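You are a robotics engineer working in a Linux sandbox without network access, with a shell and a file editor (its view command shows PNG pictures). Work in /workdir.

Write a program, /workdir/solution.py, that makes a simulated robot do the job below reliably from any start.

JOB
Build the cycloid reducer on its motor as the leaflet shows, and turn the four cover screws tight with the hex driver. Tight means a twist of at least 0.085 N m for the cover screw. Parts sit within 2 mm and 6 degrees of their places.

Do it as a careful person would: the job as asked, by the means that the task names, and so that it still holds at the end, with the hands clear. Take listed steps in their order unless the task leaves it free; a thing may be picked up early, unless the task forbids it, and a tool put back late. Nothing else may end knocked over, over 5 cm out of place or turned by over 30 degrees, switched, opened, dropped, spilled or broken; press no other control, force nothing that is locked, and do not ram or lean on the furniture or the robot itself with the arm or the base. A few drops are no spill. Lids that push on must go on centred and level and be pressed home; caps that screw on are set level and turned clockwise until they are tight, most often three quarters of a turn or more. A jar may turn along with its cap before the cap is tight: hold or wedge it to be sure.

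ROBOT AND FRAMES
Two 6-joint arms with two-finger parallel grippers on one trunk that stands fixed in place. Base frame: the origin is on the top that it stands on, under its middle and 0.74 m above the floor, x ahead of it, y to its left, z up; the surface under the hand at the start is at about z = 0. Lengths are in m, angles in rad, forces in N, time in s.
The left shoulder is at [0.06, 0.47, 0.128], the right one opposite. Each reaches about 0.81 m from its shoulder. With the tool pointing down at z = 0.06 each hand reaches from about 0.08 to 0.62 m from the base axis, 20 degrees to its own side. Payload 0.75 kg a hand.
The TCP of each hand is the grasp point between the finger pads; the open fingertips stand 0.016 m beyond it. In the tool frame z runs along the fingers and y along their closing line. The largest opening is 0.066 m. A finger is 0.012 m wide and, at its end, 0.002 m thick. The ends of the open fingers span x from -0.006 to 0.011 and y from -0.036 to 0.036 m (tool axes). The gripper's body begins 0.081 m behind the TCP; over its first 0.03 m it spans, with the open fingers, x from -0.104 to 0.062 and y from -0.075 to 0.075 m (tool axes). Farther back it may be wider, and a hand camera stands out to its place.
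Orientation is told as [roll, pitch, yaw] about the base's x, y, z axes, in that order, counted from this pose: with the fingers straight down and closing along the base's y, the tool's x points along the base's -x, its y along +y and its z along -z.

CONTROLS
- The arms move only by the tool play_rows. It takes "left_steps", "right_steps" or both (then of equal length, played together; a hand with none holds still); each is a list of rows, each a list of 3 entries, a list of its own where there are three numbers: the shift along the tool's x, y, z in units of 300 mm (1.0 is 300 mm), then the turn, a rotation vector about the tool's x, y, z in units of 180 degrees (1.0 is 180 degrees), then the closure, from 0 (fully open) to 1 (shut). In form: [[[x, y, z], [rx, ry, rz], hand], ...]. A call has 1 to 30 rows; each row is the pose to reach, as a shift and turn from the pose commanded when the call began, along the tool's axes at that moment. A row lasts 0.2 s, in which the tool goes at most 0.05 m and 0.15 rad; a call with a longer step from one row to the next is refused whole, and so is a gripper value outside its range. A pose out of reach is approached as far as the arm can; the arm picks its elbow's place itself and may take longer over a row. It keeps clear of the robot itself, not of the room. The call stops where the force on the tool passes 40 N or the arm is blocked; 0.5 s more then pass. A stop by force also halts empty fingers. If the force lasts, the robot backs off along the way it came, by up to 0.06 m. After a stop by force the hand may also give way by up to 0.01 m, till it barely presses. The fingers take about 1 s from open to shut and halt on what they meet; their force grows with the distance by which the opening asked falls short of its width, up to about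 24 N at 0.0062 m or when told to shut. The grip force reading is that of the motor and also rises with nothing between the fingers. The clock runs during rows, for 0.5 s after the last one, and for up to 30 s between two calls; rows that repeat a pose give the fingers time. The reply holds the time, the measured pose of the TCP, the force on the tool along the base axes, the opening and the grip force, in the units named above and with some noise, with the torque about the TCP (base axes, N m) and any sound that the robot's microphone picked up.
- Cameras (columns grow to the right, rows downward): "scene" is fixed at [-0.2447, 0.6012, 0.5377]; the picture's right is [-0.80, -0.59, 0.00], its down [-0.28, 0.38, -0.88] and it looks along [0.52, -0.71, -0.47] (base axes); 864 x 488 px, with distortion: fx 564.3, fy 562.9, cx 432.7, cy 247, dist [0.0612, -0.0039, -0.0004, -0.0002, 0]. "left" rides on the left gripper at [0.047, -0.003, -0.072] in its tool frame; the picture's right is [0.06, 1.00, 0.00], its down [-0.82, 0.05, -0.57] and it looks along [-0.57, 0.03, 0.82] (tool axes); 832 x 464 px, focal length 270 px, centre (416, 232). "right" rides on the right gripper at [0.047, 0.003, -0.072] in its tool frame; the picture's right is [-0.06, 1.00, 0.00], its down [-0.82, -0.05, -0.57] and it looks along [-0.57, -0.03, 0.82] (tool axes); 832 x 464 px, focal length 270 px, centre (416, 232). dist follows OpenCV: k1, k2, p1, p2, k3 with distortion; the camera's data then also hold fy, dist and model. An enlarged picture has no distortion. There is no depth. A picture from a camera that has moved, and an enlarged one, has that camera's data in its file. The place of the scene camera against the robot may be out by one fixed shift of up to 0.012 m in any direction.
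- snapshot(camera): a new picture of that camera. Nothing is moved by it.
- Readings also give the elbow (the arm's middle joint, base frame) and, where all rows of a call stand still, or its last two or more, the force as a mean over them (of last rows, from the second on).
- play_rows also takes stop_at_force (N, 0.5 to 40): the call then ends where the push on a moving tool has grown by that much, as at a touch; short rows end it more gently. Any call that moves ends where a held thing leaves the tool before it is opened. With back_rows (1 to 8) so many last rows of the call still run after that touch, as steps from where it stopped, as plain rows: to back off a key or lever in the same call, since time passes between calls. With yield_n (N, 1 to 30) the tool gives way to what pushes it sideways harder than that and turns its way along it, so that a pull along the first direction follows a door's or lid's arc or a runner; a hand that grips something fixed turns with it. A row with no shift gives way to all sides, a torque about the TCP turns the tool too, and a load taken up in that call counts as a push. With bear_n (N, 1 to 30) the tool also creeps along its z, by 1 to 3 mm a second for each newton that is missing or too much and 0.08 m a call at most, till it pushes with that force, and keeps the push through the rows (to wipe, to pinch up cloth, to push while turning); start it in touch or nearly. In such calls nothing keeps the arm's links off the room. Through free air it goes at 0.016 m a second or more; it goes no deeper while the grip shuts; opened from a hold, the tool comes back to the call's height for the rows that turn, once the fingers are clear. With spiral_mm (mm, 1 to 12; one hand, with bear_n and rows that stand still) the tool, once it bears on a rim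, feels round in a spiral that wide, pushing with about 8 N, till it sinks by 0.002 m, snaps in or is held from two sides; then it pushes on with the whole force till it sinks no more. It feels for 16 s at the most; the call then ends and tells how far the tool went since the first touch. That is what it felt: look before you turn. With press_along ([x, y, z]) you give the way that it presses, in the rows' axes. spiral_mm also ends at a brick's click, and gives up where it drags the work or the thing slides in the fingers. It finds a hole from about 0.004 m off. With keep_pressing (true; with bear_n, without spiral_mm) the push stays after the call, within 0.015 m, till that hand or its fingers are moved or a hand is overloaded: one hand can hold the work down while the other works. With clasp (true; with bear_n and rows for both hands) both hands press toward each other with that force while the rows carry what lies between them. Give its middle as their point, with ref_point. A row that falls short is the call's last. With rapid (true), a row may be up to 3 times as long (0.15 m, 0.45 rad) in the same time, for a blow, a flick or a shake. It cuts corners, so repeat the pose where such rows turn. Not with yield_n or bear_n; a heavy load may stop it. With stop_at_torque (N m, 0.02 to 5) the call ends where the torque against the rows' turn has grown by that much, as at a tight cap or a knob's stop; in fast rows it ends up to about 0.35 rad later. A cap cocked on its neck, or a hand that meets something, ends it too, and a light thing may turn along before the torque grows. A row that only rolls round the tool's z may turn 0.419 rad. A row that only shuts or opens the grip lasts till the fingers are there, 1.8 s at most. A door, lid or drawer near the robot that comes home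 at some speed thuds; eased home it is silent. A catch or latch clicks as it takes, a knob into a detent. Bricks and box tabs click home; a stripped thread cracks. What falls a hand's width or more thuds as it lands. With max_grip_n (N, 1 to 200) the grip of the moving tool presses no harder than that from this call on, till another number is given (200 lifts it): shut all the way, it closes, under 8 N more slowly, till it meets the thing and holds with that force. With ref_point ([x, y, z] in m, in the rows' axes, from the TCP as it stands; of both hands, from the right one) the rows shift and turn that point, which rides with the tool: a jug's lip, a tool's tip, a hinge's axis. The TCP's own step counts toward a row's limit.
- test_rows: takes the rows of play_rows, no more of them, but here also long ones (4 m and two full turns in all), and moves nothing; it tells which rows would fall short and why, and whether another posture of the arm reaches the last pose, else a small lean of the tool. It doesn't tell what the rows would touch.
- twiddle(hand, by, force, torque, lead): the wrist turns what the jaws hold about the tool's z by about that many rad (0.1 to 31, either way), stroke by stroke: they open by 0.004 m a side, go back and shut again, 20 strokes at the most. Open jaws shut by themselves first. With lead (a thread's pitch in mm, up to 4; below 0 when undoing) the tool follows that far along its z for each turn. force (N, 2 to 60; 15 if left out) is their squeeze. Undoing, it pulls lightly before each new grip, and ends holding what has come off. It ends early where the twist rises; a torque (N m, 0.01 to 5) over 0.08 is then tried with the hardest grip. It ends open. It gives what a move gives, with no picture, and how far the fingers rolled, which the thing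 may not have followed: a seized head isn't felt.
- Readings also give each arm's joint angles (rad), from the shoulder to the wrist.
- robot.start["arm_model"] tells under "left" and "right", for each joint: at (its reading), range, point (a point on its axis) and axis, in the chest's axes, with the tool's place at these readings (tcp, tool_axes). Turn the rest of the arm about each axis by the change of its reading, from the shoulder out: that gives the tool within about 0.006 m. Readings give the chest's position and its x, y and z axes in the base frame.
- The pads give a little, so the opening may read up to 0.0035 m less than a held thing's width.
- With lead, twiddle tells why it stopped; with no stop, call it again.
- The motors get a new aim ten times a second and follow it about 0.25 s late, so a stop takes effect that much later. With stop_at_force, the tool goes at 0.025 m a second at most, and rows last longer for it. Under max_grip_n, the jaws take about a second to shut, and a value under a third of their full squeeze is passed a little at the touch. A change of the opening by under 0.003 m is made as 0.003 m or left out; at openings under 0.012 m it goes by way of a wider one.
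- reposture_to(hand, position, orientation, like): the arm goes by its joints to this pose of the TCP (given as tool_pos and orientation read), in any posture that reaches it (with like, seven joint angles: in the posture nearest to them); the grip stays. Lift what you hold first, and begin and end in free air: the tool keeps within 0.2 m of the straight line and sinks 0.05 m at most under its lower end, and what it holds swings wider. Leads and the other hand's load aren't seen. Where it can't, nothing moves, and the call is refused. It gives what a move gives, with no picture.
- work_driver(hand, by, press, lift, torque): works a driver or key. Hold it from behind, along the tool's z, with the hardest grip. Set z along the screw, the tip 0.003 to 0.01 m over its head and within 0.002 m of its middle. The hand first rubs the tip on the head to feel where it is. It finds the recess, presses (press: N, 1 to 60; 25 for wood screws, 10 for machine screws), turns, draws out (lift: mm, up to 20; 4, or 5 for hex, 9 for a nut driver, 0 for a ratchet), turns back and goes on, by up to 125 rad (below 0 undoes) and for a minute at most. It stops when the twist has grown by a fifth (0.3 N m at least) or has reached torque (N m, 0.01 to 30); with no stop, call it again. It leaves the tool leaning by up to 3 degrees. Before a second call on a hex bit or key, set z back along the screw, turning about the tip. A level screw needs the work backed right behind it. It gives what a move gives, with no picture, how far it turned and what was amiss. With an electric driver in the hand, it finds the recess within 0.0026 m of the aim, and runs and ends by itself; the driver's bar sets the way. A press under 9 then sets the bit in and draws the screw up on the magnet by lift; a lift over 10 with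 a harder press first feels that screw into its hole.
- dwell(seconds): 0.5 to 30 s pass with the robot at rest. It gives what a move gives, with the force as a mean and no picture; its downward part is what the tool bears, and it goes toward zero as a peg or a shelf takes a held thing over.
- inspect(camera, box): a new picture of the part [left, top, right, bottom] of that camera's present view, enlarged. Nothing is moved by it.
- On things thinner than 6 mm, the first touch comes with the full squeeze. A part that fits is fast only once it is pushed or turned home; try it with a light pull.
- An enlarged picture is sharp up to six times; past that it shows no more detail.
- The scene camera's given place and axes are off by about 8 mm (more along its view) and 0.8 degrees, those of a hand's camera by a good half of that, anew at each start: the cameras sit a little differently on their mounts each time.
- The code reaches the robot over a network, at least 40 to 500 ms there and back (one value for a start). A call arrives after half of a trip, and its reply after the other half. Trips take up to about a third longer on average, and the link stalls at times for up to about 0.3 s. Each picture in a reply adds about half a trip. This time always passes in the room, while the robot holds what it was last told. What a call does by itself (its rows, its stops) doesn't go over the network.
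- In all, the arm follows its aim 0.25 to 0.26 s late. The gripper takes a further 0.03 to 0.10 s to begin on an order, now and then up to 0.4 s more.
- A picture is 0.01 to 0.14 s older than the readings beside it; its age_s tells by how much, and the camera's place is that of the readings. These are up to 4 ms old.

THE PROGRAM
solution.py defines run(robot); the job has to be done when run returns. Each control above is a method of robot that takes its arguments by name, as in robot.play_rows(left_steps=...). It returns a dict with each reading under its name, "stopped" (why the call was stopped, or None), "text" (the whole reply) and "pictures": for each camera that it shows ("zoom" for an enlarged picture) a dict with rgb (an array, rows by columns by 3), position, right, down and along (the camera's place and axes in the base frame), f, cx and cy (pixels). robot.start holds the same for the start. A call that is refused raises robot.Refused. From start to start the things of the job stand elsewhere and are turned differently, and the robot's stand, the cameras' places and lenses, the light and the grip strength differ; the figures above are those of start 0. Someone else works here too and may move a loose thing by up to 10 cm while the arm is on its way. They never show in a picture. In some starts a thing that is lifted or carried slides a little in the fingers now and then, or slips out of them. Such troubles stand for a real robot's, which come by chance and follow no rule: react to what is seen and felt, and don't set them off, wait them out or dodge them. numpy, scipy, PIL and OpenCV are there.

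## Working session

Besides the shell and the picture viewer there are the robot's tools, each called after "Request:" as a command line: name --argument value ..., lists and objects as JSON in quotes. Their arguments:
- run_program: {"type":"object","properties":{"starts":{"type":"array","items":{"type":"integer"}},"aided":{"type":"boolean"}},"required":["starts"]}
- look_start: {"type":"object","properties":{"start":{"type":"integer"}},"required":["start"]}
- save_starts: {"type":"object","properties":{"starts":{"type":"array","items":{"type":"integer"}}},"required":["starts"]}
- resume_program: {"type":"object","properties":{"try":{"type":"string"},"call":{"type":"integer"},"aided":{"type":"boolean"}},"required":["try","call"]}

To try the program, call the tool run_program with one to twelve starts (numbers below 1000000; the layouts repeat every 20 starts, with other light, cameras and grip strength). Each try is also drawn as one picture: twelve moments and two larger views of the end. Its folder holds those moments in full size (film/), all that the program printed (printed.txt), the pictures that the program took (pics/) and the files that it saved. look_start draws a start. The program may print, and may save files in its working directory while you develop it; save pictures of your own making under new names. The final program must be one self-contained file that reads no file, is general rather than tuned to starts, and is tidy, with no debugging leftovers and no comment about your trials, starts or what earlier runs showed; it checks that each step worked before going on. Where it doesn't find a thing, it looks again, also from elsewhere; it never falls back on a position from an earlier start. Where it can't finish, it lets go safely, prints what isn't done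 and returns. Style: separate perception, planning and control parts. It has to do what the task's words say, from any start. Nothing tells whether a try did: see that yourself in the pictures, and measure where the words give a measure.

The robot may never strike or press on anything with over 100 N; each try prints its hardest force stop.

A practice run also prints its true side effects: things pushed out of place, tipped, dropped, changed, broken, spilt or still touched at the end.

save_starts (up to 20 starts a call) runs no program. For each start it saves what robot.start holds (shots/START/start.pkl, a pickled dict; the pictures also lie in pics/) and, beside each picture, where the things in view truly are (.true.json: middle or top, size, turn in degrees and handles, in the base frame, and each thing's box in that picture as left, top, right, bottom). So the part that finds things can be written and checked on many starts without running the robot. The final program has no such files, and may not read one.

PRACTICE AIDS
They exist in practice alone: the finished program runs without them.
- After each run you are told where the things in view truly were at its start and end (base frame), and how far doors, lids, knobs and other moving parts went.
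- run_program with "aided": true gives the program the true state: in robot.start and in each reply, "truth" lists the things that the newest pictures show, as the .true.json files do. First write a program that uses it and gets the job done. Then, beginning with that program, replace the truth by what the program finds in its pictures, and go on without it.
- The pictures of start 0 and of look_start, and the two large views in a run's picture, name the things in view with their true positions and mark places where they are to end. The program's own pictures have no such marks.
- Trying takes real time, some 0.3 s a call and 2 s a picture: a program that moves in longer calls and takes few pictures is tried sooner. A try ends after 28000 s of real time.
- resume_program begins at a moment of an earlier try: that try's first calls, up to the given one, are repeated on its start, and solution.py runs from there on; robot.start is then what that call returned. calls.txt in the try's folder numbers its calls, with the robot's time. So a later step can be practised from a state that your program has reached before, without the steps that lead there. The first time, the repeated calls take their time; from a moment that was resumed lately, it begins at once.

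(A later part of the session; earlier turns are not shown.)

Request:
run_program --starts '[128,137,125,123,126,129,136,121]' --aided true

```text
start 128: the program ran to its end; ended at 729 s after 537 calls; force stops 1, the hardest at 40 N; side effects: none; picture: runs/064_start128/film.png
truly, at the start (base frame, m): ring roller middle [0.392, 0.075, 0.008], turned -104.0 degrees; ring roller middle [0.267, 0.346, 0.008], turned -107.0 degrees; ring roller middle [0.084, -0.094, 0.008], turned -128.0 degrees; ring roller middle [0.214, 0.353, 0.008], turned 39.0 degrees; ring roller middle [0.164, 0.076, 0.008], turned 168.0 degrees; ring roller middle [0.016, 0.081, 0.008], turned 115.0 degrees; ring roller middle [0.309, 0.133, 0.008], turned -64.0 degrees; eccentric cam middle [0.143, -0.019, 0.009], turned -31.0 degrees; cycloid disc middle [0.34, 0.252, 0.009], turned 97.0 degrees; output flange middle [0.243, 0.127, 0.025], turned -100.0 degrees; output bearing middle [-0.003, -0.172, 0.006], turned 112.0 degrees; reducer cover middle [0.395, -0.369, 0.01], turned -136.0 degrees; cover screw middle [0.379, 0.041, 0.004], turned 98.0 degrees; cover screw middle [0.075, -0.319, 0.004], turned -19.0 degrees; cover screw middle [0.39, -0.123, 0.004], turned -54.0 degrees; cover screw middle [0.119, -0.133, 0.004], turned 164.0 degrees
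truly, at the end (base frame, m): ring roller middle [0.392, 0.075, 0.008], turned -104.0 degrees; ring roller middle [0.267, 0.346, 0.008], turned -107.0 degrees; ring roller middle [0.084, -0.094, 0.008], turned -128.0 degrees; ring roller middle [0.214, 0.353, 0.008], turned 39.0 degrees; ring roller middle [0.164, 0.076, 0.008], turned 168.0 degrees; ring roller middle [0.016, 0.081, 0.008], turned 115.0 degrees; ring roller middle [0.309, 0.133, 0.008], turned -64.0 degrees; eccentric cam middle [0.143, -0.019, 0.009], turned -31.0 degrees; cycloid disc middle [0.34, 0.252, 0.009], turned 97.0 degrees; output flange middle [0.27, -0.03, 0.085], turned -100.0 degrees; output bearing middle [0.27, -0.03, 0.087], turned 85.0 degrees; reducer cover middle [0.27, -0.031, 0.096], turned -90.0 degrees; cover screw middle [0.218, -0.082, 0.094], turned 154.0 degrees; cover screw middle [0.322, 0.022, 0.094], turned -79.0 degrees; cover screw middle [0.218, 0.022, 0.094], turned 144.0 degrees; cover screw middle [0.322, -0.082, 0.094], turned 23.0 degrees
calls 537 sim 729 real 736 troubles 0

start 137: the program ran to its end; ended at 560 s after 411 calls; force stops 1, the hardest at 40 N; side effects: none; picture: runs/064_start137/film.png
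truly, at the start (base frame, m): ring roller middle [0.373, -0.024, 0.008], turned 62.0 degrees; ring roller middle [0.152, 0.17, 0.008], turned -2.0 degrees; ring roller middle [0.066, 0.063, 0.008], turned -165.0 degrees; ring roller middle [0.413, 0.368, 0.008], turned 93.0 degrees; ring roller middle [0.404, -0.062, 0.008], turned -166.0 degrees; ring roller middle [0.189, 0.311, 0.008], turned 177.0 degrees; ring roller middle [0.138, 0.238, 0.008], turned -139.0 degrees; eccentric cam middle [0.249, 0.243, 0.009], turned 10.0 degrees; cycloid disc middle [0.231, 0.405, 0.009], turned 103.0 degrees; output flange middle [0.103, -0.051, 0.025], turned 150.0 degrees; output bearing middle [0.336, -0.109, 0.006], turned 37.0 degrees; reducer cover middle [0.398, -0.318, 0.01], turned 157.0 degrees; cover screw middle [0.178, -0.03, 0.004], turned 24.0 degrees; cover screw middle [0.144, 0.063, 0.004], turned 95.0 degrees; cover screw middle [0.107, -0.302, 0.004], turned -75.0 degrees; cover screw middle [0.271, -0.296, 0.004], turned -28.0 degrees
truly, at the end (base frame, m): ring roller middle [0.373, -0.024, 0.008], turned 62.0 degrees; ring roller middle [0.152, 0.17, 0.008], turned -2.0 degrees; ring roller middle [0.066, 0.063, 0.008], turned -165.0 degrees; ring roller middle [0.413, 0.368, 0.008], turned 93.0 degrees; ring roller middle [0.404, -0.062, 0.008], turned -166.0 degrees; ring roller middle [0.189, 0.311, 0.008], turned 177.0 degrees; ring roller middle [0.138, 0.238, 0.008], turned -139.0 degrees; eccentric cam middle [0.249, 0.243, 0.009], turned 10.0 degrees; cycloid disc middle [0.231, 0.405, 0.009], turned 103.0 degrees; output flange middle [0.27, 0.02, 0.085], turned 149.0 degrees; output bearing middle [0.277, 0.021, 0.109], turned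 63.0 degrees; reducer cover middle [0.398, -0.318, 0.01], turned 157.0 degrees; cover screw middle [0.178, -0.03, 0.004], turned 24.0 degrees; cover screw middle [0.144, 0.063, 0.004], turned 95.0 degrees; cover screw middle [0.107, -0.302, 0.004], turned -75.0 degrees; cover screw middle [0.271, -0.296, 0.004], turned -28.0 degrees
Trying again, since the bearing is not on its seat
Trying again, since the bearing is not where it was seen
Trying again, since the bearing is not where it was seen
Trying again, since no bearing is to be seen
Trying again, since no bearing is to be seen
Trying again, since no bearing is to be seen
Trying again, since no bearing is to be seen
Trying again, since no bearing is to be seen
Trying again, since no bearing is to be seen
stopped by dev
calls 411 sim 560 real 521 troubles 9

start 125: the program ran to its end; ended at 687 s after 472 calls; force stops 1, the hardest at 42 N; side effects: none; picture: runs/064_start125/film.png
truly, at the start (base frame, m): ring roller middle [0.321, 0.233, 0.008], turned 16.0 degrees; ring roller middle [0.159, 0.034, 0.008], turned -74.0 degrees; ring roller middle [0.414, 0.276, 0.008], turned -128.0 degrees; ring roller middle [0.094, 0.27, 0.008], turned -47.0 degrees; ring roller middle [0.526, 0.3, 0.008], turned -159.0 degrees; ring roller middle [0.37, -0.173, 0.008], turned -106.0 degrees; ring roller middle [0.187, 0.229, 0.008], turned -39.0 degrees; eccentric cam middle [0.475, -0.112, 0.009], turned 21.0 degrees; cycloid disc middle [0.306, 0.147, 0.009], turned -134.0 degrees; output flange middle [0.419, 0.125, 0.025], turned 80.0 degrees; output bearing middle [0.404, -0.263, 0.006], turned 171.0 degrees; reducer cover middle [0.505, -0.452, 0.01], turned -21.0 degrees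; cover screw middle [0.157, -0.08, 0.004], turned -146.0 degrees; cover screw middle [0.416, -0.169, 0.004], turned -49.0 degrees; cover screw middle [0.258, 0.056, 0.004], turned 34.0 degrees; cover screw middle [0.236, -0.1, 0.004], turned -67.0 degrees
truly, at the end (base frame, m): ring roller middle [0.321, 0.233, 0.008], turned 16.0 degrees; ring roller middle [0.159, 0.034, 0.008], turned -74.0 degrees; ring roller middle [0.414, 0.276, 0.008], turned -128.0 degrees; ring roller middle [0.094, 0.27, 0.008], turned -47.0 degrees; ring roller middle [0.526, 0.3, 0.008], turned -159.0 degrees; ring roller middle [0.37, -0.173, 0.008], turned -106.0 degrees; ring roller middle [0.187, 0.229, 0.008], turned -39.0 degrees; eccentric cam middle [0.475, -0.112, 0.009], turned 21.0 degrees; cycloid disc middle [0.306, 0.147, 0.009], turned -134.0 degrees; output flange middle [0.37, -0.03, 0.085], turned 90.0 degrees; output bearing middle [0.37, -0.03, 0.087], turned 157.0 degrees; reducer cover middle [0.37, -0.03, 0.096], turned 0.0 degrees; cover screw middle [0.422, -0.082, 0.094], turned 120.0 degrees; cover screw middle [0.318, 0.022, 0.094], turned -5.0 degrees; cover screw middle [0.422, 0.022, 0.094], turned 89.0 degrees; cover screw middle [0.318, -0.082, 0.094], turned 178.0 degrees
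Trying again, since the cover is not where it was seen
Trying again, since the cover is not under the fingers
calls 472 sim 687 real 637 troubles 2

start 123: the program ran to its end; ended at 792 s after 493 calls; force stops 1, the hardest at 40 N; side effects: none; picture: runs/064_start123/film.png
truly, at the start (base frame, m): ring roller middle [0.419, 0.41, 0.008], turned 80.0 degrees; ring roller middle [0.221, -0.023, 0.008], turned -75.0 degrees; ring roller middle [0.357, 0.212, 0.008], turned 108.0 degrees; ring roller middle [0.159, 0.255, 0.008], turned 46.0 degrees; ring roller middle [0.405, 0.343, 0.008], turned -162.0 degrees; ring roller middle [0.162, 0.217, 0.008], turned -76.0 degrees; ring roller middle [0.252, 0.263, 0.008], turned 131.0 degrees; eccentric cam middle [0.225, 0.208, 0.009], turned 23.0 degrees; cycloid disc middle [0.038, 0.145, 0.009], turned -111.0 degrees; output flange middle [0.484, 0.352, 0.025], turned 58.0 degrees; output bearing middle [0.346, -0.137, 0.006], turned -134.0 degrees; reducer cover middle [0.31, -0.337, 0.01], turned -169.0 degrees; cover screw middle [0.125, -0.284, 0.004], turned -138.0 degrees; cover screw middle [0.073, 0.055, 0.004], turned 160.0 degrees; cover screw middle [0.196, -0.119, 0.008], turned 100.0 degrees; cover screw middle [0.131, -0.201, 0.004], turned 19.0 degrees
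truly, at the end (base frame, m): ring roller middle [0.419, 0.41, 0.008], turned 80.0 degrees; ring roller middle [0.221, -0.023, 0.008], turned -75.0 degrees; ring roller middle [0.357, 0.212, 0.008], turned 108.0 degrees; ring roller middle [0.159, 0.255, 0.008], turned 46.0 degrees; ring roller middle [0.405, 0.343, 0.008], turned -162.0 degrees; ring roller middle [0.162, 0.217, 0.008], turned -76.0 degrees; ring roller middle [0.252, 0.263, 0.008], turned 131.0 degrees; eccentric cam middle [0.225, 0.208, 0.009], turned 23.0 degrees; cycloid disc middle [0.038, 0.145, 0.009], turned -111.0 degrees; output flange middle [0.32, 0.02, 0.085], turned 31.0 degrees; output bearing middle [0.32, 0.02, 0.087], turned 180.0 degrees; reducer cover middle [0.32, 0.02, 0.096], turned -90.0 degrees; cover screw middle [0.372, 0.072, 0.094], turned -161.0 degrees; cover screw middle [0.372, -0.032, 0.094], turned 31.0 degrees; cover screw middle [0.268, -0.032, 0.094], turned 119.0 degrees; cover screw middle [0.268, 0.072, 0.094], turned 48.0 degrees
calls 493 sim 792 real 783 troubles 0

start 126: the program ran to its end; ended at 874 s after 664 calls; force stops 1, the hardest at 40 N; side effects: none; picture: runs/064_start126/film.png
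truly, at the start (base frame, m): ring roller middle [0.41, -0.139, 0.008], turned 43.0 degrees; ring roller middle [0.422, 0.015, 0.008], turned -27.0 degrees; ring roller middle [0.244, 0.181, 0.008], turned 141.0 degrees; ring roller middle [0.241, 0.374, 0.008], turned -71.0 degrees; ring roller middle [0.398, 0.234, 0.008], turned 22.0 degrees; ring roller middle [0.193, 0.074, 0.008], turned -14.0 degrees; ring roller middle [0.103, 0.302, 0.008], turned -104.0 degrees; eccentric cam middle [0.293, 0.143, 0.009], turned -105.0 degrees; cycloid disc middle [0.389, 0.133, 0.009], turned -152.0 degrees; output flange middle [0.128, -0.039, 0.025], turned -52.0 degrees; output bearing middle [0.403, -0.212, 0.006], turned 159.0 degrees; reducer cover middle [0.255, -0.459, 0.01], turned 54.0 degrees; cover screw middle [0.265, -0.182, 0.004], turned 108.0 degrees; cover screw middle [0.203, -0.046, 0.004], turned -63.0 degrees; cover screw middle [0.543, -0.266, 0.004], turned 76.0 degrees; cover screw middle [0.4, -0.314, 0.004], turned 26.0 degrees
truly, at the end (base frame, m): ring roller middle [0.41, -0.139, 0.008], turned 43.0 degrees; ring roller middle [0.422, 0.015, 0.008], turned -27.0 degrees; ring roller middle [0.244, 0.181, 0.008], turned 141.0 degrees; ring roller middle [0.241, 0.374, 0.008], turned -71.0 degrees; ring roller middle [0.398, 0.234, 0.008], turned 22.0 degrees; ring roller middle [0.193, 0.074, 0.008], turned -14.0 degrees; ring roller middle [0.103, 0.302, 0.008], turned -104.0 degrees; eccentric cam middle [0.293, 0.143, 0.009], turned -105.0 degrees; cycloid disc middle [0.389, 0.133, 0.009], turned -152.0 degrees; output flange middle [0.32, -0.03, 0.085], turned -30.0 degrees; output bearing middle [0.32, -0.03, 0.087], turned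 -172.0 degrees; reducer cover middle [0.32, -0.03, 0.096], turned 90.0 degrees; cover screw middle [0.268, -0.082, 0.094], turned -14.0 degrees; cover screw middle [0.372, 0.022, 0.094], turned 162.0 degrees; cover screw middle [0.268, 0.022, 0.094], turned 8.0 degrees; cover screw middle [0.372, -0.082, 0.094], turned -42.0 degrees
Trying again, since the cover is not under the fingers
Trying again, since the screw does not go in
calls 664 sim 874 real 878 troubles 2

start 129: the program ran to its end; ended at 898 s after 733 calls; force stops 1, the hardest at 40 N; side effects: none; picture: runs/064_start129/film.png
truly, at the start (base frame, m): ring roller middle [0.629, 0.223, 0.008], turned -172.0 degrees; ring roller middle [0.245, 0.246, 0.008], turned 153.0 degrees; ring roller middle [0.269, 0.293, 0.008], turned 34.0 degrees; ring roller middle [0.304, 0.147, 0.008], turned 169.0 degrees; ring roller middle [0.369, 0.141, 0.008], turned 142.0 degrees; ring roller middle [0.325, 0.108, 0.008], turned -157.0 degrees; ring roller middle [0.198, 0.162, 0.008], turned 55.0 degrees; eccentric cam middle [0.407, -0.169, 0.009], turned -113.0 degrees; cycloid disc middle [0.438, 0.245, 0.009], turned -23.0 degrees; output flange middle [0.313, 0.228, 0.025], turned -157.0 degrees; output bearing middle [0.206, -0.085, 0.006], turned 54.0 degrees; reducer cover middle [0.382, -0.379, 0.01], turned -171.0 degrees; cover screw middle [0.198, 0.084, 0.004], turned 159.0 degrees; cover screw middle [0.141, 0.014, 0.004], turned -81.0 degrees; cover screw middle [0.173, -0.38, 0.004], turned 179.0 degrees; cover screw middle [0.263, -0.028, 0.004], turned 141.0 degrees
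truly, at the end (base frame, m): ring roller middle [0.629, 0.223, 0.008], turned -172.0 degrees; ring roller middle [0.245, 0.246, 0.008], turned 153.0 degrees; ring roller middle [0.269, 0.293, 0.008], turned 34.0 degrees; ring roller middle [0.304, 0.147, 0.008], turned 169.0 degrees; ring roller middle [0.369, 0.141, 0.008], turned 142.0 degrees; ring roller middle [0.325, 0.108, 0.008], turned -157.0 degrees; ring roller middle [0.198, 0.162, 0.008], turned 55.0 degrees; eccentric cam middle [0.407, -0.169, 0.009], turned -113.0 degrees; cycloid disc middle [0.438, 0.245, 0.009], turned -23.0 degrees; output flange middle [0.37, -0.03, 0.085], turned 149.0 degrees; output bearing middle [0.37, -0.03, 0.087], turned 38.0 degrees; reducer cover middle [0.37, -0.03, 0.096], turned -90.0 degrees; cover screw middle [0.422, -0.082, 0.094], turned 167.0 degrees; cover screw middle [0.318, -0.082, 0.094], turned -47.0 degrees; cover screw middle [0.422, 0.022, 0.094], turned 38.0 degrees; cover screw middle [0.318, 0.022, 0.094], turned 161.0 degrees
Trying again, since the screw does not go in
calls 733 sim 898 real 971 troubles 1

start 136: the program ran to its end; ended at 605 s after 447 calls; force stops 0; side effects: none; picture: runs/064_start136/film.png
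truly, at the start (base frame, m): ring roller middle [0.298, 0.286, 0.008], turned -166.0 degrees; ring roller middle [0.267, 0.397, 0.008], turned 29.0 degrees; ring roller middle [0.246, 0.438, 0.008], turned 48.0 degrees; ring roller middle [0.462, 0.224, 0.008], turned 119.0 degrees; ring roller middle [0.206, 0.466, 0.008], turned 140.0 degrees; ring roller middle [0.386, 0.189, 0.008], turned 130.0 degrees; ring roller middle [0.169, 0.081, 0.008], turned 41.0 degrees; eccentric cam middle [0.312, 0.225, 0.009], turned 43.0 degrees; cycloid disc middle [0.407, 0.298, 0.009], turned 110.0 degrees; output flange middle [0.425, -0.075, 0.025], turned -156.0 degrees; output bearing middle [0.151, -0.202, 0.006], turned 29.0 degrees; reducer cover middle [0.372, -0.286, 0.01], turned 97.0 degrees; cover screw middle [0.388, -0.177, 0.004], turned -137.0 degrees; cover screw middle [0.49, 0.176, 0.004], turned 63.0 degrees; cover screw middle [0.246, 0.107, 0.004], turned -162.0 degrees; cover screw middle [0.44, -0.15, 0.004], turned -11.0 degrees
truly, at the end (base frame, m): ring roller middle [0.298, 0.286, 0.008], turned -166.0 degrees; ring roller middle [0.267, 0.397, 0.008], turned 29.0 degrees; ring roller middle [0.246, 0.438, 0.008], turned 48.0 degrees; ring roller middle [0.462, 0.224, 0.008], turned 119.0 degrees; ring roller middle [0.206, 0.466, 0.008], turned 140.0 degrees; ring roller middle [0.386, 0.189, 0.008], turned 130.0 degrees; ring roller middle [0.169, 0.081, 0.008], turned 41.0 degrees; eccentric cam middle [0.312, 0.225, 0.009], turned 43.0 degrees; cycloid disc middle [0.407, 0.298, 0.009], turned 110.0 degrees; output flange middle [0.37, 0.07, 0.085], turned -148.0 degrees; output bearing middle [0.37, 0.07, 0.087], turned -107.0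 degrees; reducer cover middle [0.369, 0.07, 0.096], turned 0.0 degrees; cover screw middle [0.422, 0.018, 0.094], turned -128.0 degrees; cover screw middle [0.318, 0.018, 0.094], turned -29.0 degrees; cover screw middle [0.318, 0.122, 0.094], turned -168.0 degrees; cover screw middle [0.422, 0.122, 0.094], turned -121.0 degrees
Trying again, since the screw is not on its seat
calls 447 sim 606 real 601 troubles 1

start 121: the program ran to its end; ended at 781 s after 444 calls; force stops 1, the hardest at 40 N; side effects: none; picture: runs/064_start121/film.png
truly, at the start (base frame, m): ring roller middle [0.106, 0.341, 0.008], turned -65.0 degrees; ring roller middle [0.3, 0.196, 0.008], turned 143.0 degrees; ring roller middle [0.121, 0.119, 0.008], turned 72.0 degrees; ring roller middle [0.175, 0.146, 0.008], turned -127.0 degrees; ring roller middle [0.389, 0.178, 0.008], turned 81.0 degrees; ring roller middle [0.285, -0.041, 0.008], turned -165.0 degrees; ring roller middle [0.39, 0.3, 0.008], turned 36.0 degrees; eccentric cam middle [0.129, 0.072, 0.009], turned 150.0 degrees; cycloid disc middle [0.037, 0.204, 0.009], turned -173.0 degrees; output flange middle [0.221, 0.356, 0.025], turned 56.0 degrees; output bearing middle [0.353, -0.18, 0.006], turned 85.0 degrees; reducer cover middle [0.37, -0.313, 0.01], turned -113.0 degrees; cover screw middle [0.093, -0.04, 0.004], turned -166.0 degrees; cover screw middle [0.196, -0.077, 0.004], turned -14.0 degrees; cover screw middle [0.171, -0.219, 0.004], turned -72.0 degrees; cover screw middle [0.378, 0.037, 0.004], turned 63.0 degrees
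truly, at the end (base frame, m): ring roller middle [0.106, 0.341, 0.008], turned -65.0 degrees; ring roller middle [0.3, 0.196, 0.008], turned 143.0 degrees; ring roller middle [0.121, 0.119, 0.008], turned 72.0 degrees; ring roller middle [0.175, 0.146, 0.008], turned -127.0 degrees; ring roller middle [0.389, 0.178, 0.008], turned 81.0 degrees; ring roller middle [0.285, -0.041, 0.008], turned -165.0 degrees; ring roller middle [0.39, 0.3, 0.008], turned 36.0 degrees; eccentric cam middle [0.129, 0.072, 0.009], turned 150.0 degrees; cycloid disc middle [0.037, 0.204, 0.009], turned -173.0 degrees; output flange middle [0.27, 0.07, 0.085], turned 33.0 degrees; output bearing middle [0.27, 0.07, 0.087], turned 132.0 degrees; reducer cover middle [0.27, 0.07, 0.096], turned -90.0 degrees; cover screw middle [0.322, 0.018, 0.094], turned -145.0 degrees; cover screw middle [0.322, 0.122, 0.094], turned -44.0 degrees; cover screw middle [0.218, 0.018, 0.094], turned -175.0 degrees; cover screw middle [0.218, 0.122, 0.094], turned -6.0 degrees
calls 444 sim 781 real 726 troubles 0
```

```bash
cd /workdir && cat u40.py; sed -i "s/seated_/placed_/" u40.py; python3 u40.py 'runs/064*' | cut -c1-200; for r in runs/064*; do awk -v r=$r '/===== bearing/{f=1} /===== cover/{f=0} f&&/circle|push|placed_bearing|press_home ->/{print r, $0}' $r/log.txt | cut -c15-150 | sed 's/\[[0-9]* [0-9]*s\]//; s/true-err.*tilt/tilt/' | head -7; done
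```

```text
import re,glob,sys
for f in sorted(glob.glob(sys.argv[1]+'/log.txt')):
    L=open(f).read().split('\n');out=[];cur=None
    for l in L:
        m=re.search(r'===== (\w+) (\d)',l)
        if m: kind=m.group(1);cur=None
        m=re.search(r'insert (\w+) lean (\d+)',l)
        if m: cur=[kind,m.group(1)[0],m.group(2),0];out.append(cur)
        if cur and 'sink' in l: cur[3]+=1
        if cur and 'seated_' in l: cur.append(re.search(r'seated_\w+ (\S+)/',l).group(1));cur=None
    print(f.split('/')[1],' '.join('%s%s:%d%s'%(c[0][:2],c[1]+c[2] if c[0]=='screw' else '',c[3],'(%s)'%c[4] if len(c)>4 and float(c[4])<.6 else '') for c in out))
121   circle -> [-0.5  0.3 23.3  0.3 -0.2  0. ] F[-1.1, -1.3, -2.4] (0.002, 5)
121   033_placed_bearing 0.72/442 [-0.3 -0.3 23.   0.2 -0.3 -0. ] tilt 0 0.2s
121    push -> [ 0.2  1.1 -0.4  0.3  0.3  0. ] F[-0.5, -0.4, 0.4]
121   press_home -> left
121   035_placed_bearing 0.68/442 [-0.1 -0.6 -1.4  0.7  0.5 -0. ] tilt 1 0.6s
123   circle -> [-0.5 -0.2 25.5 -0.1  0.   0. ] F[5.8, 9.7, 9.1] (0.002, 5)
123   032_placed_bearing 0.84/422 [ 0.6 -0.1 25.3  0.5  0.6 -0. ] tilt 1 0.2s
123    push -> [-1.   0.1 -0.1 -0.1 -0.1 -0.3] F[-5.2, 9.0, -2.6]
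123   press_home -> left
123   034_placed_bearing 0.62/442 [ 0.3  0.4 -1.2 -0.2 -0.1  0. ] tilt 0 0.6s
125   circle -> [ 0.4 -0.4 24.4  0.2  0.  -0.3] F[-0.2, -1.3, 1.4] (0.002, 5)
125   025_placed_bearing 0.74/442 [-0.8  0.4 24.7 -0.6 -0.5 -0. ] tilt 0 0.2s
125    push -> [ 0.3  0.2  0.9  0.4  0.  -0.1] F[-2.3, -3.6, -0.6]
125   press_home -> right
125   027_placed_bearing 0.48/442 [ 0.1  0.3 -1.3 -0.3  0.1 -0. ] tilt 0 0.6s
126   circle -> [-0.7 -0.4 24.9  0.1 -0.1  0. ] F[6.4, 9.4, 10.4] (0.002, 5)
126   032_placed_bearing 0.85/442 [ 0.5  1.1 25.5 -1.2  0.3  0. ] tilt 1 0.2s
126    push -> [ 0.2 -0.5 -0.4 -0.3 -0.1  0.1] F[4.1, 7.1, 4.3]
126   press_home -> right
126   034_placed_bearing 0.66/442 [ 0.   0.4 -1.7 -0.1 -0.3  0. ] tilt 1 0.6s
128   circle -> [-1.4 -0.3 25.2  0.1  0.2  0.1] F[4.6, 10.7, 7.5] (0.002, 5)
128   032_placed_bearing 0.80/442 [-3.   0.  25.2 -1.9 -9.1  0.3] tilt 9 0.6s
128    push -> [ 1.5 -3.1 -0.3 -0.3  0.1 -0.2] F[-3.1, -7.0, -2.6]
128   press_home -> right
128   034_placed_bearing 0.58/442 [-0.4 -0.3 -1.2 -0.3 -0.2  0. ] tilt 0 0.6s
129   circle -> [-0.3 -1.9 25.   0.1  0.1  0. ] F[-0.8, -1.7, -0.5] (0.002, 5)
129   030_placed_bearing 0.87/442 [-0.4 -0.1 25.8 -0.4 -0.4 -0. ] tilt 0 0.2s
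129    push -> [-0.6  0.   0.5 -0.3  0.4 -0.2] F[0.8, 1.3, 3.1]
129   press_home -> right
129   032_placed_bearing 0.55/442 [-0.1  0.  -1.2 -0.2  0.5 -0. ] tilt 0 0.6s
136   circle -> [ 1.1  0.6 25.7  0.5 -0.1 -0.1] F[8.7, 16.5, 8.0] (0.002, 5)
136   030_placed_bearing 0.78/413 [-0.1 -0.  25.9 -0.3 -0.4 -0. ] tilt 0 0.2s
136    push -> [ 0.   1.5 -0.5  0.2  0.3  0.2] F[1.7, -1.1, 40.3]
136   press_home -> left
136   032_placed_bearing 0.57/442 [-0.8  0.1 -1.4 -0.1  0.  -0. ] tilt 0 0.6s
137   circle -> [ 1.1 -0.2 26.7  0.1  0.  -0.2] F[2.9, 6.2, 4.5] (0.002, 5)
137   039_placed_bearing 0.80/422 [ 4.2  0.8 22.5 -6.  25.4  1.3] tilt 27 0.6s
137    push -> [-1.9 -0.5  5.1 -0.2 -0.8 -0.1] F[3.4, -6.3, 4.4]
137   press_home -> left
137   041_placed_bearing 0.16/442 [-0.1  0.1 15.5  0.3 -0.4  0. ] tilt 48 0.6s
137   043_placed_bearing 0.17/442 [ 0.2  0.  12.9 -0.1  0.   0. ] tilt 48 0.7s
137   046_placed_bearing 0.19/442 [ 0.  -0.3  1.4 -1.1 -0.  -0. ] tilt 48 0.6sTraceback (most recent call last):
  File "/workdir/u40.py", line 10, in <module>
    if cur and 'placed_' in l: cur.append(re.search(r'seated_\w+ (\S+)/',l).group(1));cur=None
                                          ^^^^^^^^^^^^^^^^^^^^^^^^^^^^^^^^^^^^^^^
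AttributeError: 'NoneType' object has no attribute 'group'
```

```bash
cd /workdir && grep -B3 -A1 TROUBLE runs/064_start12[56]/log.txt runs/064_start136/log.txt | cut -c15-170 | sed 's/log.txt//'; awk '/===== bearing/{f=1} /TROUBLE/{f=0} f' runs/064_start137/log.txt | head -24 | cut -c1-150
```

```text
125/-[153 237s]  027_placed_bearing 0.48/442 [ 0.1  0.3 -1.3 -0.3  0.1 -0. ] true-err [ 5.7  4.5 -0.8] tilt 0 0.6s
125/-[153 237s] fit ===== cover 0
125/-[157 244s]  028_fallen_cover 0.29/558 [ 0.1  1.8 -0.7 -0.3  0.1 -4.6] true-err [10.7  7.  -0.7] yaw -1.6 tilt 0 0.1s
125/:[157 244s] TROUBLE Trouble('the cover is not where it was seen')
125/-[184 277s] find_parts -> {'roller': 7, 'cam': 1, 'disc': 1, 'cover': 1, 'screw': 4}

125/-[187 287s]  029_fallen_cover 0.90/567 [-0.1 -0.4  2.  -0.2 -0.2 -2.8] true-err [9.3 5.  2. ] yaw 0.2 tilt 0 0.1s
125/-[187 287s]  take right cover at [ 514. -447.   12.] lean 12 cost 0.2
125/-[190 290s]   030_resting_cover 0.10/398 [-3.  -3.8 -2.  -0.  -0.   2. ] true-err [ 63.3 -20.8  -0. ] yaw 0.1 tilt 0 0.1s
125/:[190 290s] TROUBLE Trouble('the cover is not under the fingers')
125/-[217 322s] find_parts -> {'roller': 7, 'cam': 1, 'disc': 1, 'cover': 1, 'screw': 4}

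126/-[169 256s]  035_fallen_cover 0.98/542 [ 1.5 -3.6 -0.9  0.1  0.  -0.1] true-err [-2.7 -2.2 -0.9] yaw -0.1 tilt 0 0.1s
126/-[169 256s]  take right cover at [ 252. -461.   10.] lean 0 cost 0.0
126/-[172 262s]   036_resting_cover 0.05/519 [ 4.2  0.7 -1.6 -0.   0.  -0.8] true-err [-29.4  57.5  -1.4] yaw 0.0 tilt 0 0.1s
126/:[172 262s] TROUBLE Trouble('the cover is not under the fingers')
126/-[200 295s] find_parts -> {'roller': 7, 'cam': 1, 'disc': 1, 'cover': 1, 'screw': 4}

126/-[441 573s]   sink -> [-0.2 -0.8 -0.   0.2 -0.  -0.3] trim [1.7 1.1 1.2]
126/-[444 576s]   lower -> [ 0.7 -0.5  9.6 -0.1 -0.3 -0.3] F[-1.9, 2.2, 5.7]
126/-[444 576s]   learn [-0.2  1.2] [-0.3  1. ]
126/:[445 578s] TROUBLE Trouble('the screw does not go in')
126/-[446 579s] set_down [110.6 105.4   2.9]

136/-[265 380s]   sink -> [-0.6 -0.1 -1.2 -0.   0.1  0.1] trim [-0.9  0.   0.2]
136/-[272 387s]   lower -> [-1.   1.1  1.9  0.2 -0.1  0. ] F[-3.0, -3.2, 4.7]
136/-[276 390s]  052_placed_screw 0.96/192 [ 0.2 -0.   2.  -0.7  0.5  0. ] true-err [-16.   -3.4  -0.2] tilt 0 0.0s
136/:[276 390s] TROUBLE Trouble('the screw is not on its seat')
136/-[305 427s] find_parts -> {'roller': 7, 'cam': 1, 'disc': 1, 'screw': 3}
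[133 202s] fit ===== bearing 0
[136 210s]  035_fallen_bearing 0.79/442 [-0.2  1.3 -1.5  0.   0.1 -0. ] true-err [19.3  0.3 -1.5] tilt 0 0.0s
[136 210s]  take right bearing at [ 355. -109.    6.] lean 0 cost 0.0
[139 217s]   036_resting_bearing 0.74/442 [-0.6 -0.6 -1.9  0.1 -0.2  0. ] true-err [18.6 -0.3 -1.8] tilt 0 0.1s
[142 220s]   sink -> [-0.1 -0.1 -1.9 -0.1  0.1 -0.2] trim [ 0.3 -0.1 -0.4]
[146 226s]   lower -> [ 0.5 -0.7 -0.7  0.   0.1 -0. ] F[-1.4, 0.0, 3.3]
[148 229s]  take -> w 41.3
[149 231s]  insert right lean 0
[150 231s]   037_held_bearing 0.74/383 [-1.5 -0.8  1.5 -0.  -0.   0. ] true-err [18.8 -0.4 -1.3] tilt 0 0.1s
[151 231s]   038_assembly 0.64/925 [-0.  -0.2 -0.2  0.2 -0.2  0.1]  0.1s
[154 235s]   sink -> [ 1.2 -0.5 -0.2 -0.1  0.1 -0.1] trim [ 0.   0.6 -0.3]
[157 239s]   lower -> [ 2.   1.1 26.8  0.7 -0.3 -0.1] F[6.3, 11.1, 9.5]
[158 243s]  circle -> [ 1.1 -0.2 26.7  0.1  0.  -0.2] F[2.9, 6.2, 4.5] (0.002, 5)
[162 246s]  039_placed_bearing 0.80/422 [ 4.2  0.8 22.5 -6.  25.4  1.3] true-err [19.4 -0.5 -1.7] tilt 27 0.6s
[162 246s]  press_home 
[167 260s]   040_assembly 0.60/1406 [-0.3 -0.3 -0.2 -0.  -0.2  0. ]  0.1s
[170 264s]   sink -> [ 1.2  1.4 -2.   0.3 -0.   0.3] trim [-0.1  0.   0.2]
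[180 276s]   lower -> [-1.8 -1.5  9.7 -0.5 -0.3 -0.2] F[1.7, -3.6, 13.1]
[188 283s]    TEXT play_rows stopped in row 1 (left hand): the force on the tool passed its limit at 40 N (the readings are from after the stop); the 
[188 283s]   push -> [-1.9 -0.5  5.1 -0.2 -0.8 -0.1] F[3.4, -6.3, 4.4]
[189 285s]  press_home -> left
[190 285s]  041_placed_bearing 0.16/442 [-0.1  0.1 15.5  0.3 -0.4  0. ] true-err [12.2 -1.2 -5.7] tilt 48 0.6s
[220 319s] fit ===== bearing 0
[223 329s]  042_assembly 0.68/1461 [ 0.2  0.1 -0.4  0.   0.1 -0. ]  0.1s
```

```bash
cd /workdir && ls && wc -l src/* && cat solution.py && cat stub.py && cat build.py
```

```text
__pycache__
an1.py
ba0.py
build.py
dev.py
devlib.py
dv.py
ed.py
ex.py
exp.py
g2.py
g3.py
g4.py
g5.py
g6.py
g7.py
g_finger.py
g_finger2.py
g_motor.py
geo.py
l1.py
l2.py
l3.py
montage.py
p1.py
p2.py
pics
runs
s1.py
s2.py
s3.py
s4.py
s5.py
s6.py
shots
sol.py
solution.py
src
start0
stub.py
t1.py
t2.py
t3.py
t4.py
t5.py
t6.py
t7.py
t8.py
u1.py
u10.py
u11.py
u12.py
u13.py
u14.py
u15.py
u16.py
u17.py
u18.py
u19.py
u2.py
u20.py
u21.py
u22.py
u23.py
u24.py
u25.py
u26.py
u27.py
u28.py
u29.py
u3.py
u30.py
u31.py
u32.py
u33.py
u34.py
u35.py
u36.py
u37.py
u38.py
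u39.py
u4.py
u40.py
u41.py
u42.py
u5.py
u6.py
u7.py
u8.py
u9.py
v
   119 src/a_math.py
   259 src/b_vision.py
   163 src/c1_parts.py
   161 src/c2_spot.py
   141 src/c3_fit.py
    75 src/d_chain.py
    46 src/d_chain2.py
   128 src/e1_plan.py
   129 src/e2_scene.py
   228 src/e3_grasp.py
    52 src/e4_drive.py
   182 src/f_arm.py
   163 src/g_cell.py
   173 src/h_fit.py
   223 src/i_drive.py
    99 src/z_run.py
  2341 total
import sys; sys.path.insert(0,'/workdir')
import dev
from sol import *
def body(job):
    job.persist(job.scout.get_bearings,3)
    for kind in (FLANGE,BEARING,COVER,SCREW): job.fit_all(kind)
    job.persist(job.leave,2)
def run(robot): dev.go(robot,body=body,max_trouble=8,max_real=1800,aims=1)
import sys; sys.path.insert(0,'/workdir'); import dev
def run(robot): dev.go(robot,max_trouble=8)
import glob,sys
src=''.join(open(f).read() for f in sorted(glob.glob('/workdir/src/*.py')))
open('/workdir/sol.py','w').write(src.rstrip()+'\n')
```

```bash
cd /workdir && cat src/h_fit.py
```

```text
# ======================================================================================
# Control: taking, setting down and fitting
# ======================================================================================


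class Fitter:
    """Moves things with the fingers."""

    def __init__(self, cell, scout):
        self.cell, self.scene, self.scout = cell, cell.scene, scout

    def take(self, arm, thing, grasp):
        kind, opening = thing.kind, grasp.width + PLAY
        clear = apply(thing.pose, kind.points)[:, 2].max() - apply(thing.pose @ grasp.hand, TIP_CORNERS)[:, 2].min() + 0.003
        hover = max(HOVER, clear + 0.014)
        arm.grip(opening)
        self.cell.go(arm, arm.posture(shifted(thing.pose @ grasp.hand, hover * UP)))
        fit = fit_resting(arm.look(thing.middle, kind.size + 0.008), kind, thing.pose, 0.005)
        if fit.share < (0.35 if kind is DRIVER else 0.5):
            raise Trouble("the %s is not under the fingers" % kind.name)
        thing.pose = fit.pose
        hand = thing.pose @ grasp.hand
        arm.sink(hand, clear)
        if arm.lower(hand, 0.001 if kind is SCREW else 0.0) > 0.004:
            raise Trouble("the fingers met something above the %s" % kind.name)
        held = inverse(arm.hand) @ thing.pose
        arm.grip(0)
        if not -0.0035 < arm.opening - grasp.width < 0.0025:
            raise Trouble("the fingers missed the %s" % kind.name)
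        arm.load, arm.held = thing, shifted(held, (0, inverse(grasp.hand)[1, 3] - held[1, 3], 0))
        arm.rise(hover)

    def release(self, arm):
        """Eases the push, lets the load go where it is, and draws back."""
        sought = arm.chain.true_hand(arm.sought)
        arm.glide(shifted(sought, max(arm.hand[2, 3] - sought[2, 3] - 0.0007, 0) * UP))
        thing, arm.load = arm.load, None
        thing.pose = arm.hand @ arm.held
        arm.grip(arm.opening + PLAY)
        tips = apply(arm.hand, TIP_CORNERS)[:, 2].min()
        arm.rise(max(HOVER, apply(thing.pose, thing.kind.points)[:, 2].max() - tips + 0.015))

    def set_down(self, arm, target):
        """Sets the load down on the bench in this pose."""
        thing, hand = arm.load, target @ inverse(arm.held)
        self.cell.go(arm, arm.posture(shifted(hand, HOVER * UP)))
        arm.sink(hand, 0.006)
        arm.lower(hand, 0.002)
        self.release(arm)
        thing.pose = target

    @staticmethod
    def coax(arm, hand, slack):
        """Lowers the load to this pose of the hand, circling where it catches; tells whether it got there."""
        if arm.load.kind is SCREW:
            return arm.lower(hand, 0.001, 0.002) <= slack
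        efforts, left, tries = ((0.0025, 5), (0.003, 8)), arm.lower(hand), 0
        while left > slack and tries < len(efforts):
            before, left, tries = left, arm.circle(hand, arm.held[:3, 3], *efforts[tries]), tries + 1
            if before - left > 0.002:
                left, tries = arm.lower(hand), 0
        return left <= slack

    def insert(self, arm, seat, place):
        """Lowers the load to its place on the motor, trying round about where it does not go in; gives its pose."""
        aim, holds = Aim(0.7 * MM), []
        for _ in range(12):
            self.scout.check_hold(arm)
            holds.append(arm.held)
            if seat.kind is SCREW and angle_between(holds[0][:3, 2], arm.held[:3, 2]) > 7 * DEG:
                raise Trouble("the screw has turned in the fingers")
            target = (self.scout.sight_hole if seat.kind is SCREW else self.scout.sight)(arm, place)
            hand = shifted(target, aim.shift) @ inverse(arm.held)
            arm.sink(hand, seat.entry + 0.003)
            if self.coax(arm, hand, seat.slack):
                return target
            aim.learn(apply(arm.last_free, arm.held[:3, 3]) - target[:3, 3], False)
            arm.glide(shifted(hand, seat.rise * UP))
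        raise Trouble("the %s does not go in" % seat.kind.name)

    def press_home(self, thing, seat):
        """Pushes a ring down its shaft with both fingertips, one on its high side; gives the arm that did it."""
        slant = thing.pose[:3, 2] * (1, 1, 0)
        targets = [(20 * abs(slant @ target[:3, 0]), target) for target in (seat @ turn for turn in thing.kind.turns())]
        plan = self.cell.planner(thing).press(targets, 0.032)
        if plan.arm is None:
            raise Trouble("no arm can press the %s" % thing.kind.name)
        arm, left = plan.arm, apply(thing.pose, thing.kind.points)[:, 2].max() - thing.kind.height - seat[2, 3]
        self.cell.go(arm, arm.posture(shifted(plan.target @ plan.grasp.hand, (left + HOVER) * UP)))
        arm.grip(plan.grasp.width)
        hand = self.scout.sight(arm, inverse(self.scene.fixtures["motor"]) @ plan.target) @ plan.grasp.hand
        arm.sink(hand, left + 0.004)
        arm.lower(hand)
        arm.push(hand, TIP_CORNERS.mean(0), 32)
        arm.glide(shifted(hand, (arm.height_over(hand) + HOVER) * UP), 0.005)
        return arm

    def true_cam(self):
        """Looks whether the disc has turned the cam on its shaft, and nudges the disc sideways till it is true."""
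        disc, seat = self.scene.seated(DISC)[0], self.scene.fixtures["motor"] @ CAM_SEAT
        targets = [seat @ pose(-0.005 * UP, rot_z(turn)) for turn in (0, -0.4, 0.4)]
        plan = self.cell.planner(disc).press([(0.0, target) for target in targets], DISC.width + PLAY)
        if plan.arm is None:
            raise Trouble("no arm can reach the cam")
        arm, grasp = plan.arm, inverse(seat) @ plan.target @ plan.grasp.hand
        self.cell.go(arm, arm.posture(shifted(seat @ grasp, HOVER * UP)))
        arm.grip(plan.grasp.width)
        seat, reaches = self.scout.sight(arm, CAM_SEAT), {1: 0.0035, -1: 0.0035}
        hand = seat @ grasp
        for tries in range(16):
            twist = cam_twist(arm.look(apply(seat, CAM.height * UP), 0.015), seat)
            if abs(twist) < (2.5 + 0.12 * tries) * DEG:
                return arm.rise(HOVER)
            if not tries:
                arm.sink(hand, 0.008)
                arm.lower(hand)
            way = 1 if twist < 0 else -1
            reaches[way] += 0.0004
            arm.move([arm.posture(shifted(hand, way * share * reaches[way] * hand[:3, 1]))
                      for share in (0.4, 0.7, 0.9, 1, 1, 1, 0.5, 0, 0)])
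        raise Trouble("the cam does not turn")

    def settle(self, arm, thing, seat, target):
        """Looks at a part that was let go over its seat, pressing it if it is the bearing; True once it is home."""
        kind, motor = thing.kind, self.scene.fixtures["motor"]
        for _ in range(5):
            fit = fit_placed(arm.look(apply(target, kind.middle), kind.size + 0.012), kind, target, seat.slack)
            if fit.share < (0.6 if kind is SCREW else 0.4):
                if kind is SCREW:
                    thing.pose = kind.resting(apply(target, (COVER_TOP - seat.pose[2, 3]) * UP), 0, kind.tilts[0])
                return False
            thing.pose, off = fit.pose, inverse(target) @ fit.pose
            if off[2, 3] < 0.0015 and angle_between(off[:3, 2], UP) < (7 if kind is SCREW else 5) * DEG:
                twist = heading(off[:3, 0]) if kind.period else 0.0
                thing.pose, thing.seated = motor @ seat.pose @ pose(rotation=rot_z(twist)), True
            if thing.seated or kind is not BEARING:
                return thing.seated
            arm = self.press_home(thing, target)
        raise Trouble("the bearing does not go down")

    def fetch(self, seat):
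        """Takes up a part for this seat, by way of better places on the bench if need be; gives its target."""
        motor = self.scene.fixtures["motor"]
        target, rise = motor @ seat.pose, seat.rise
        plans = [(self.cell.planner(thing).direct(target, rise), thing) for thing in self.scene.loose(seat.kind)]
        plan, thing = min(plans, key=lambda pair: (not pair[1].on_motor, pair[0].cost))
        for _ in range(4):
            self.scout.observe(thing, plan.arm)
            plan, final = self.cell.planner(thing).plan(target, rise)
            if plan.arm is None:
                break
            self.take(plan.arm, thing, plan.grasp)
            if final:
                self.cell.go(plan.arm, plan.arm.posture(shifted(plan.target, rise * UP) @ inverse(plan.arm.held)))
                return plan.arm, inverse(motor) @ plan.target
            self.set_down(plan.arm, plan.target)
        raise Trouble("no way to bring the %s to its seat" % seat.kind.name)

    def fit(self, seat):
        """Brings a part to its seat, unless one turns out to be there already, and makes sure that it is home."""
        for thing in self.scene.loose(seat.kind):
            if thing.on_motor:
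                arm = self.scout.face(thing)
                if self.settle(arm, thing, seat, self.scout.sight(arm, seat.pose)):
                    return
        arm, place = self.fetch(seat)
        thing, target = arm.load, self.insert(arm, seat, place)
        if seat.kind is BEARING:
            arm.circle(target @ inverse(arm.held), arm.held[:3, 3], 0.002, 5)
        self.release(arm)
        if not self.settle(arm, thing, seat, target):
            raise Trouble("the %s is not on its seat" % seat.kind.name)
```

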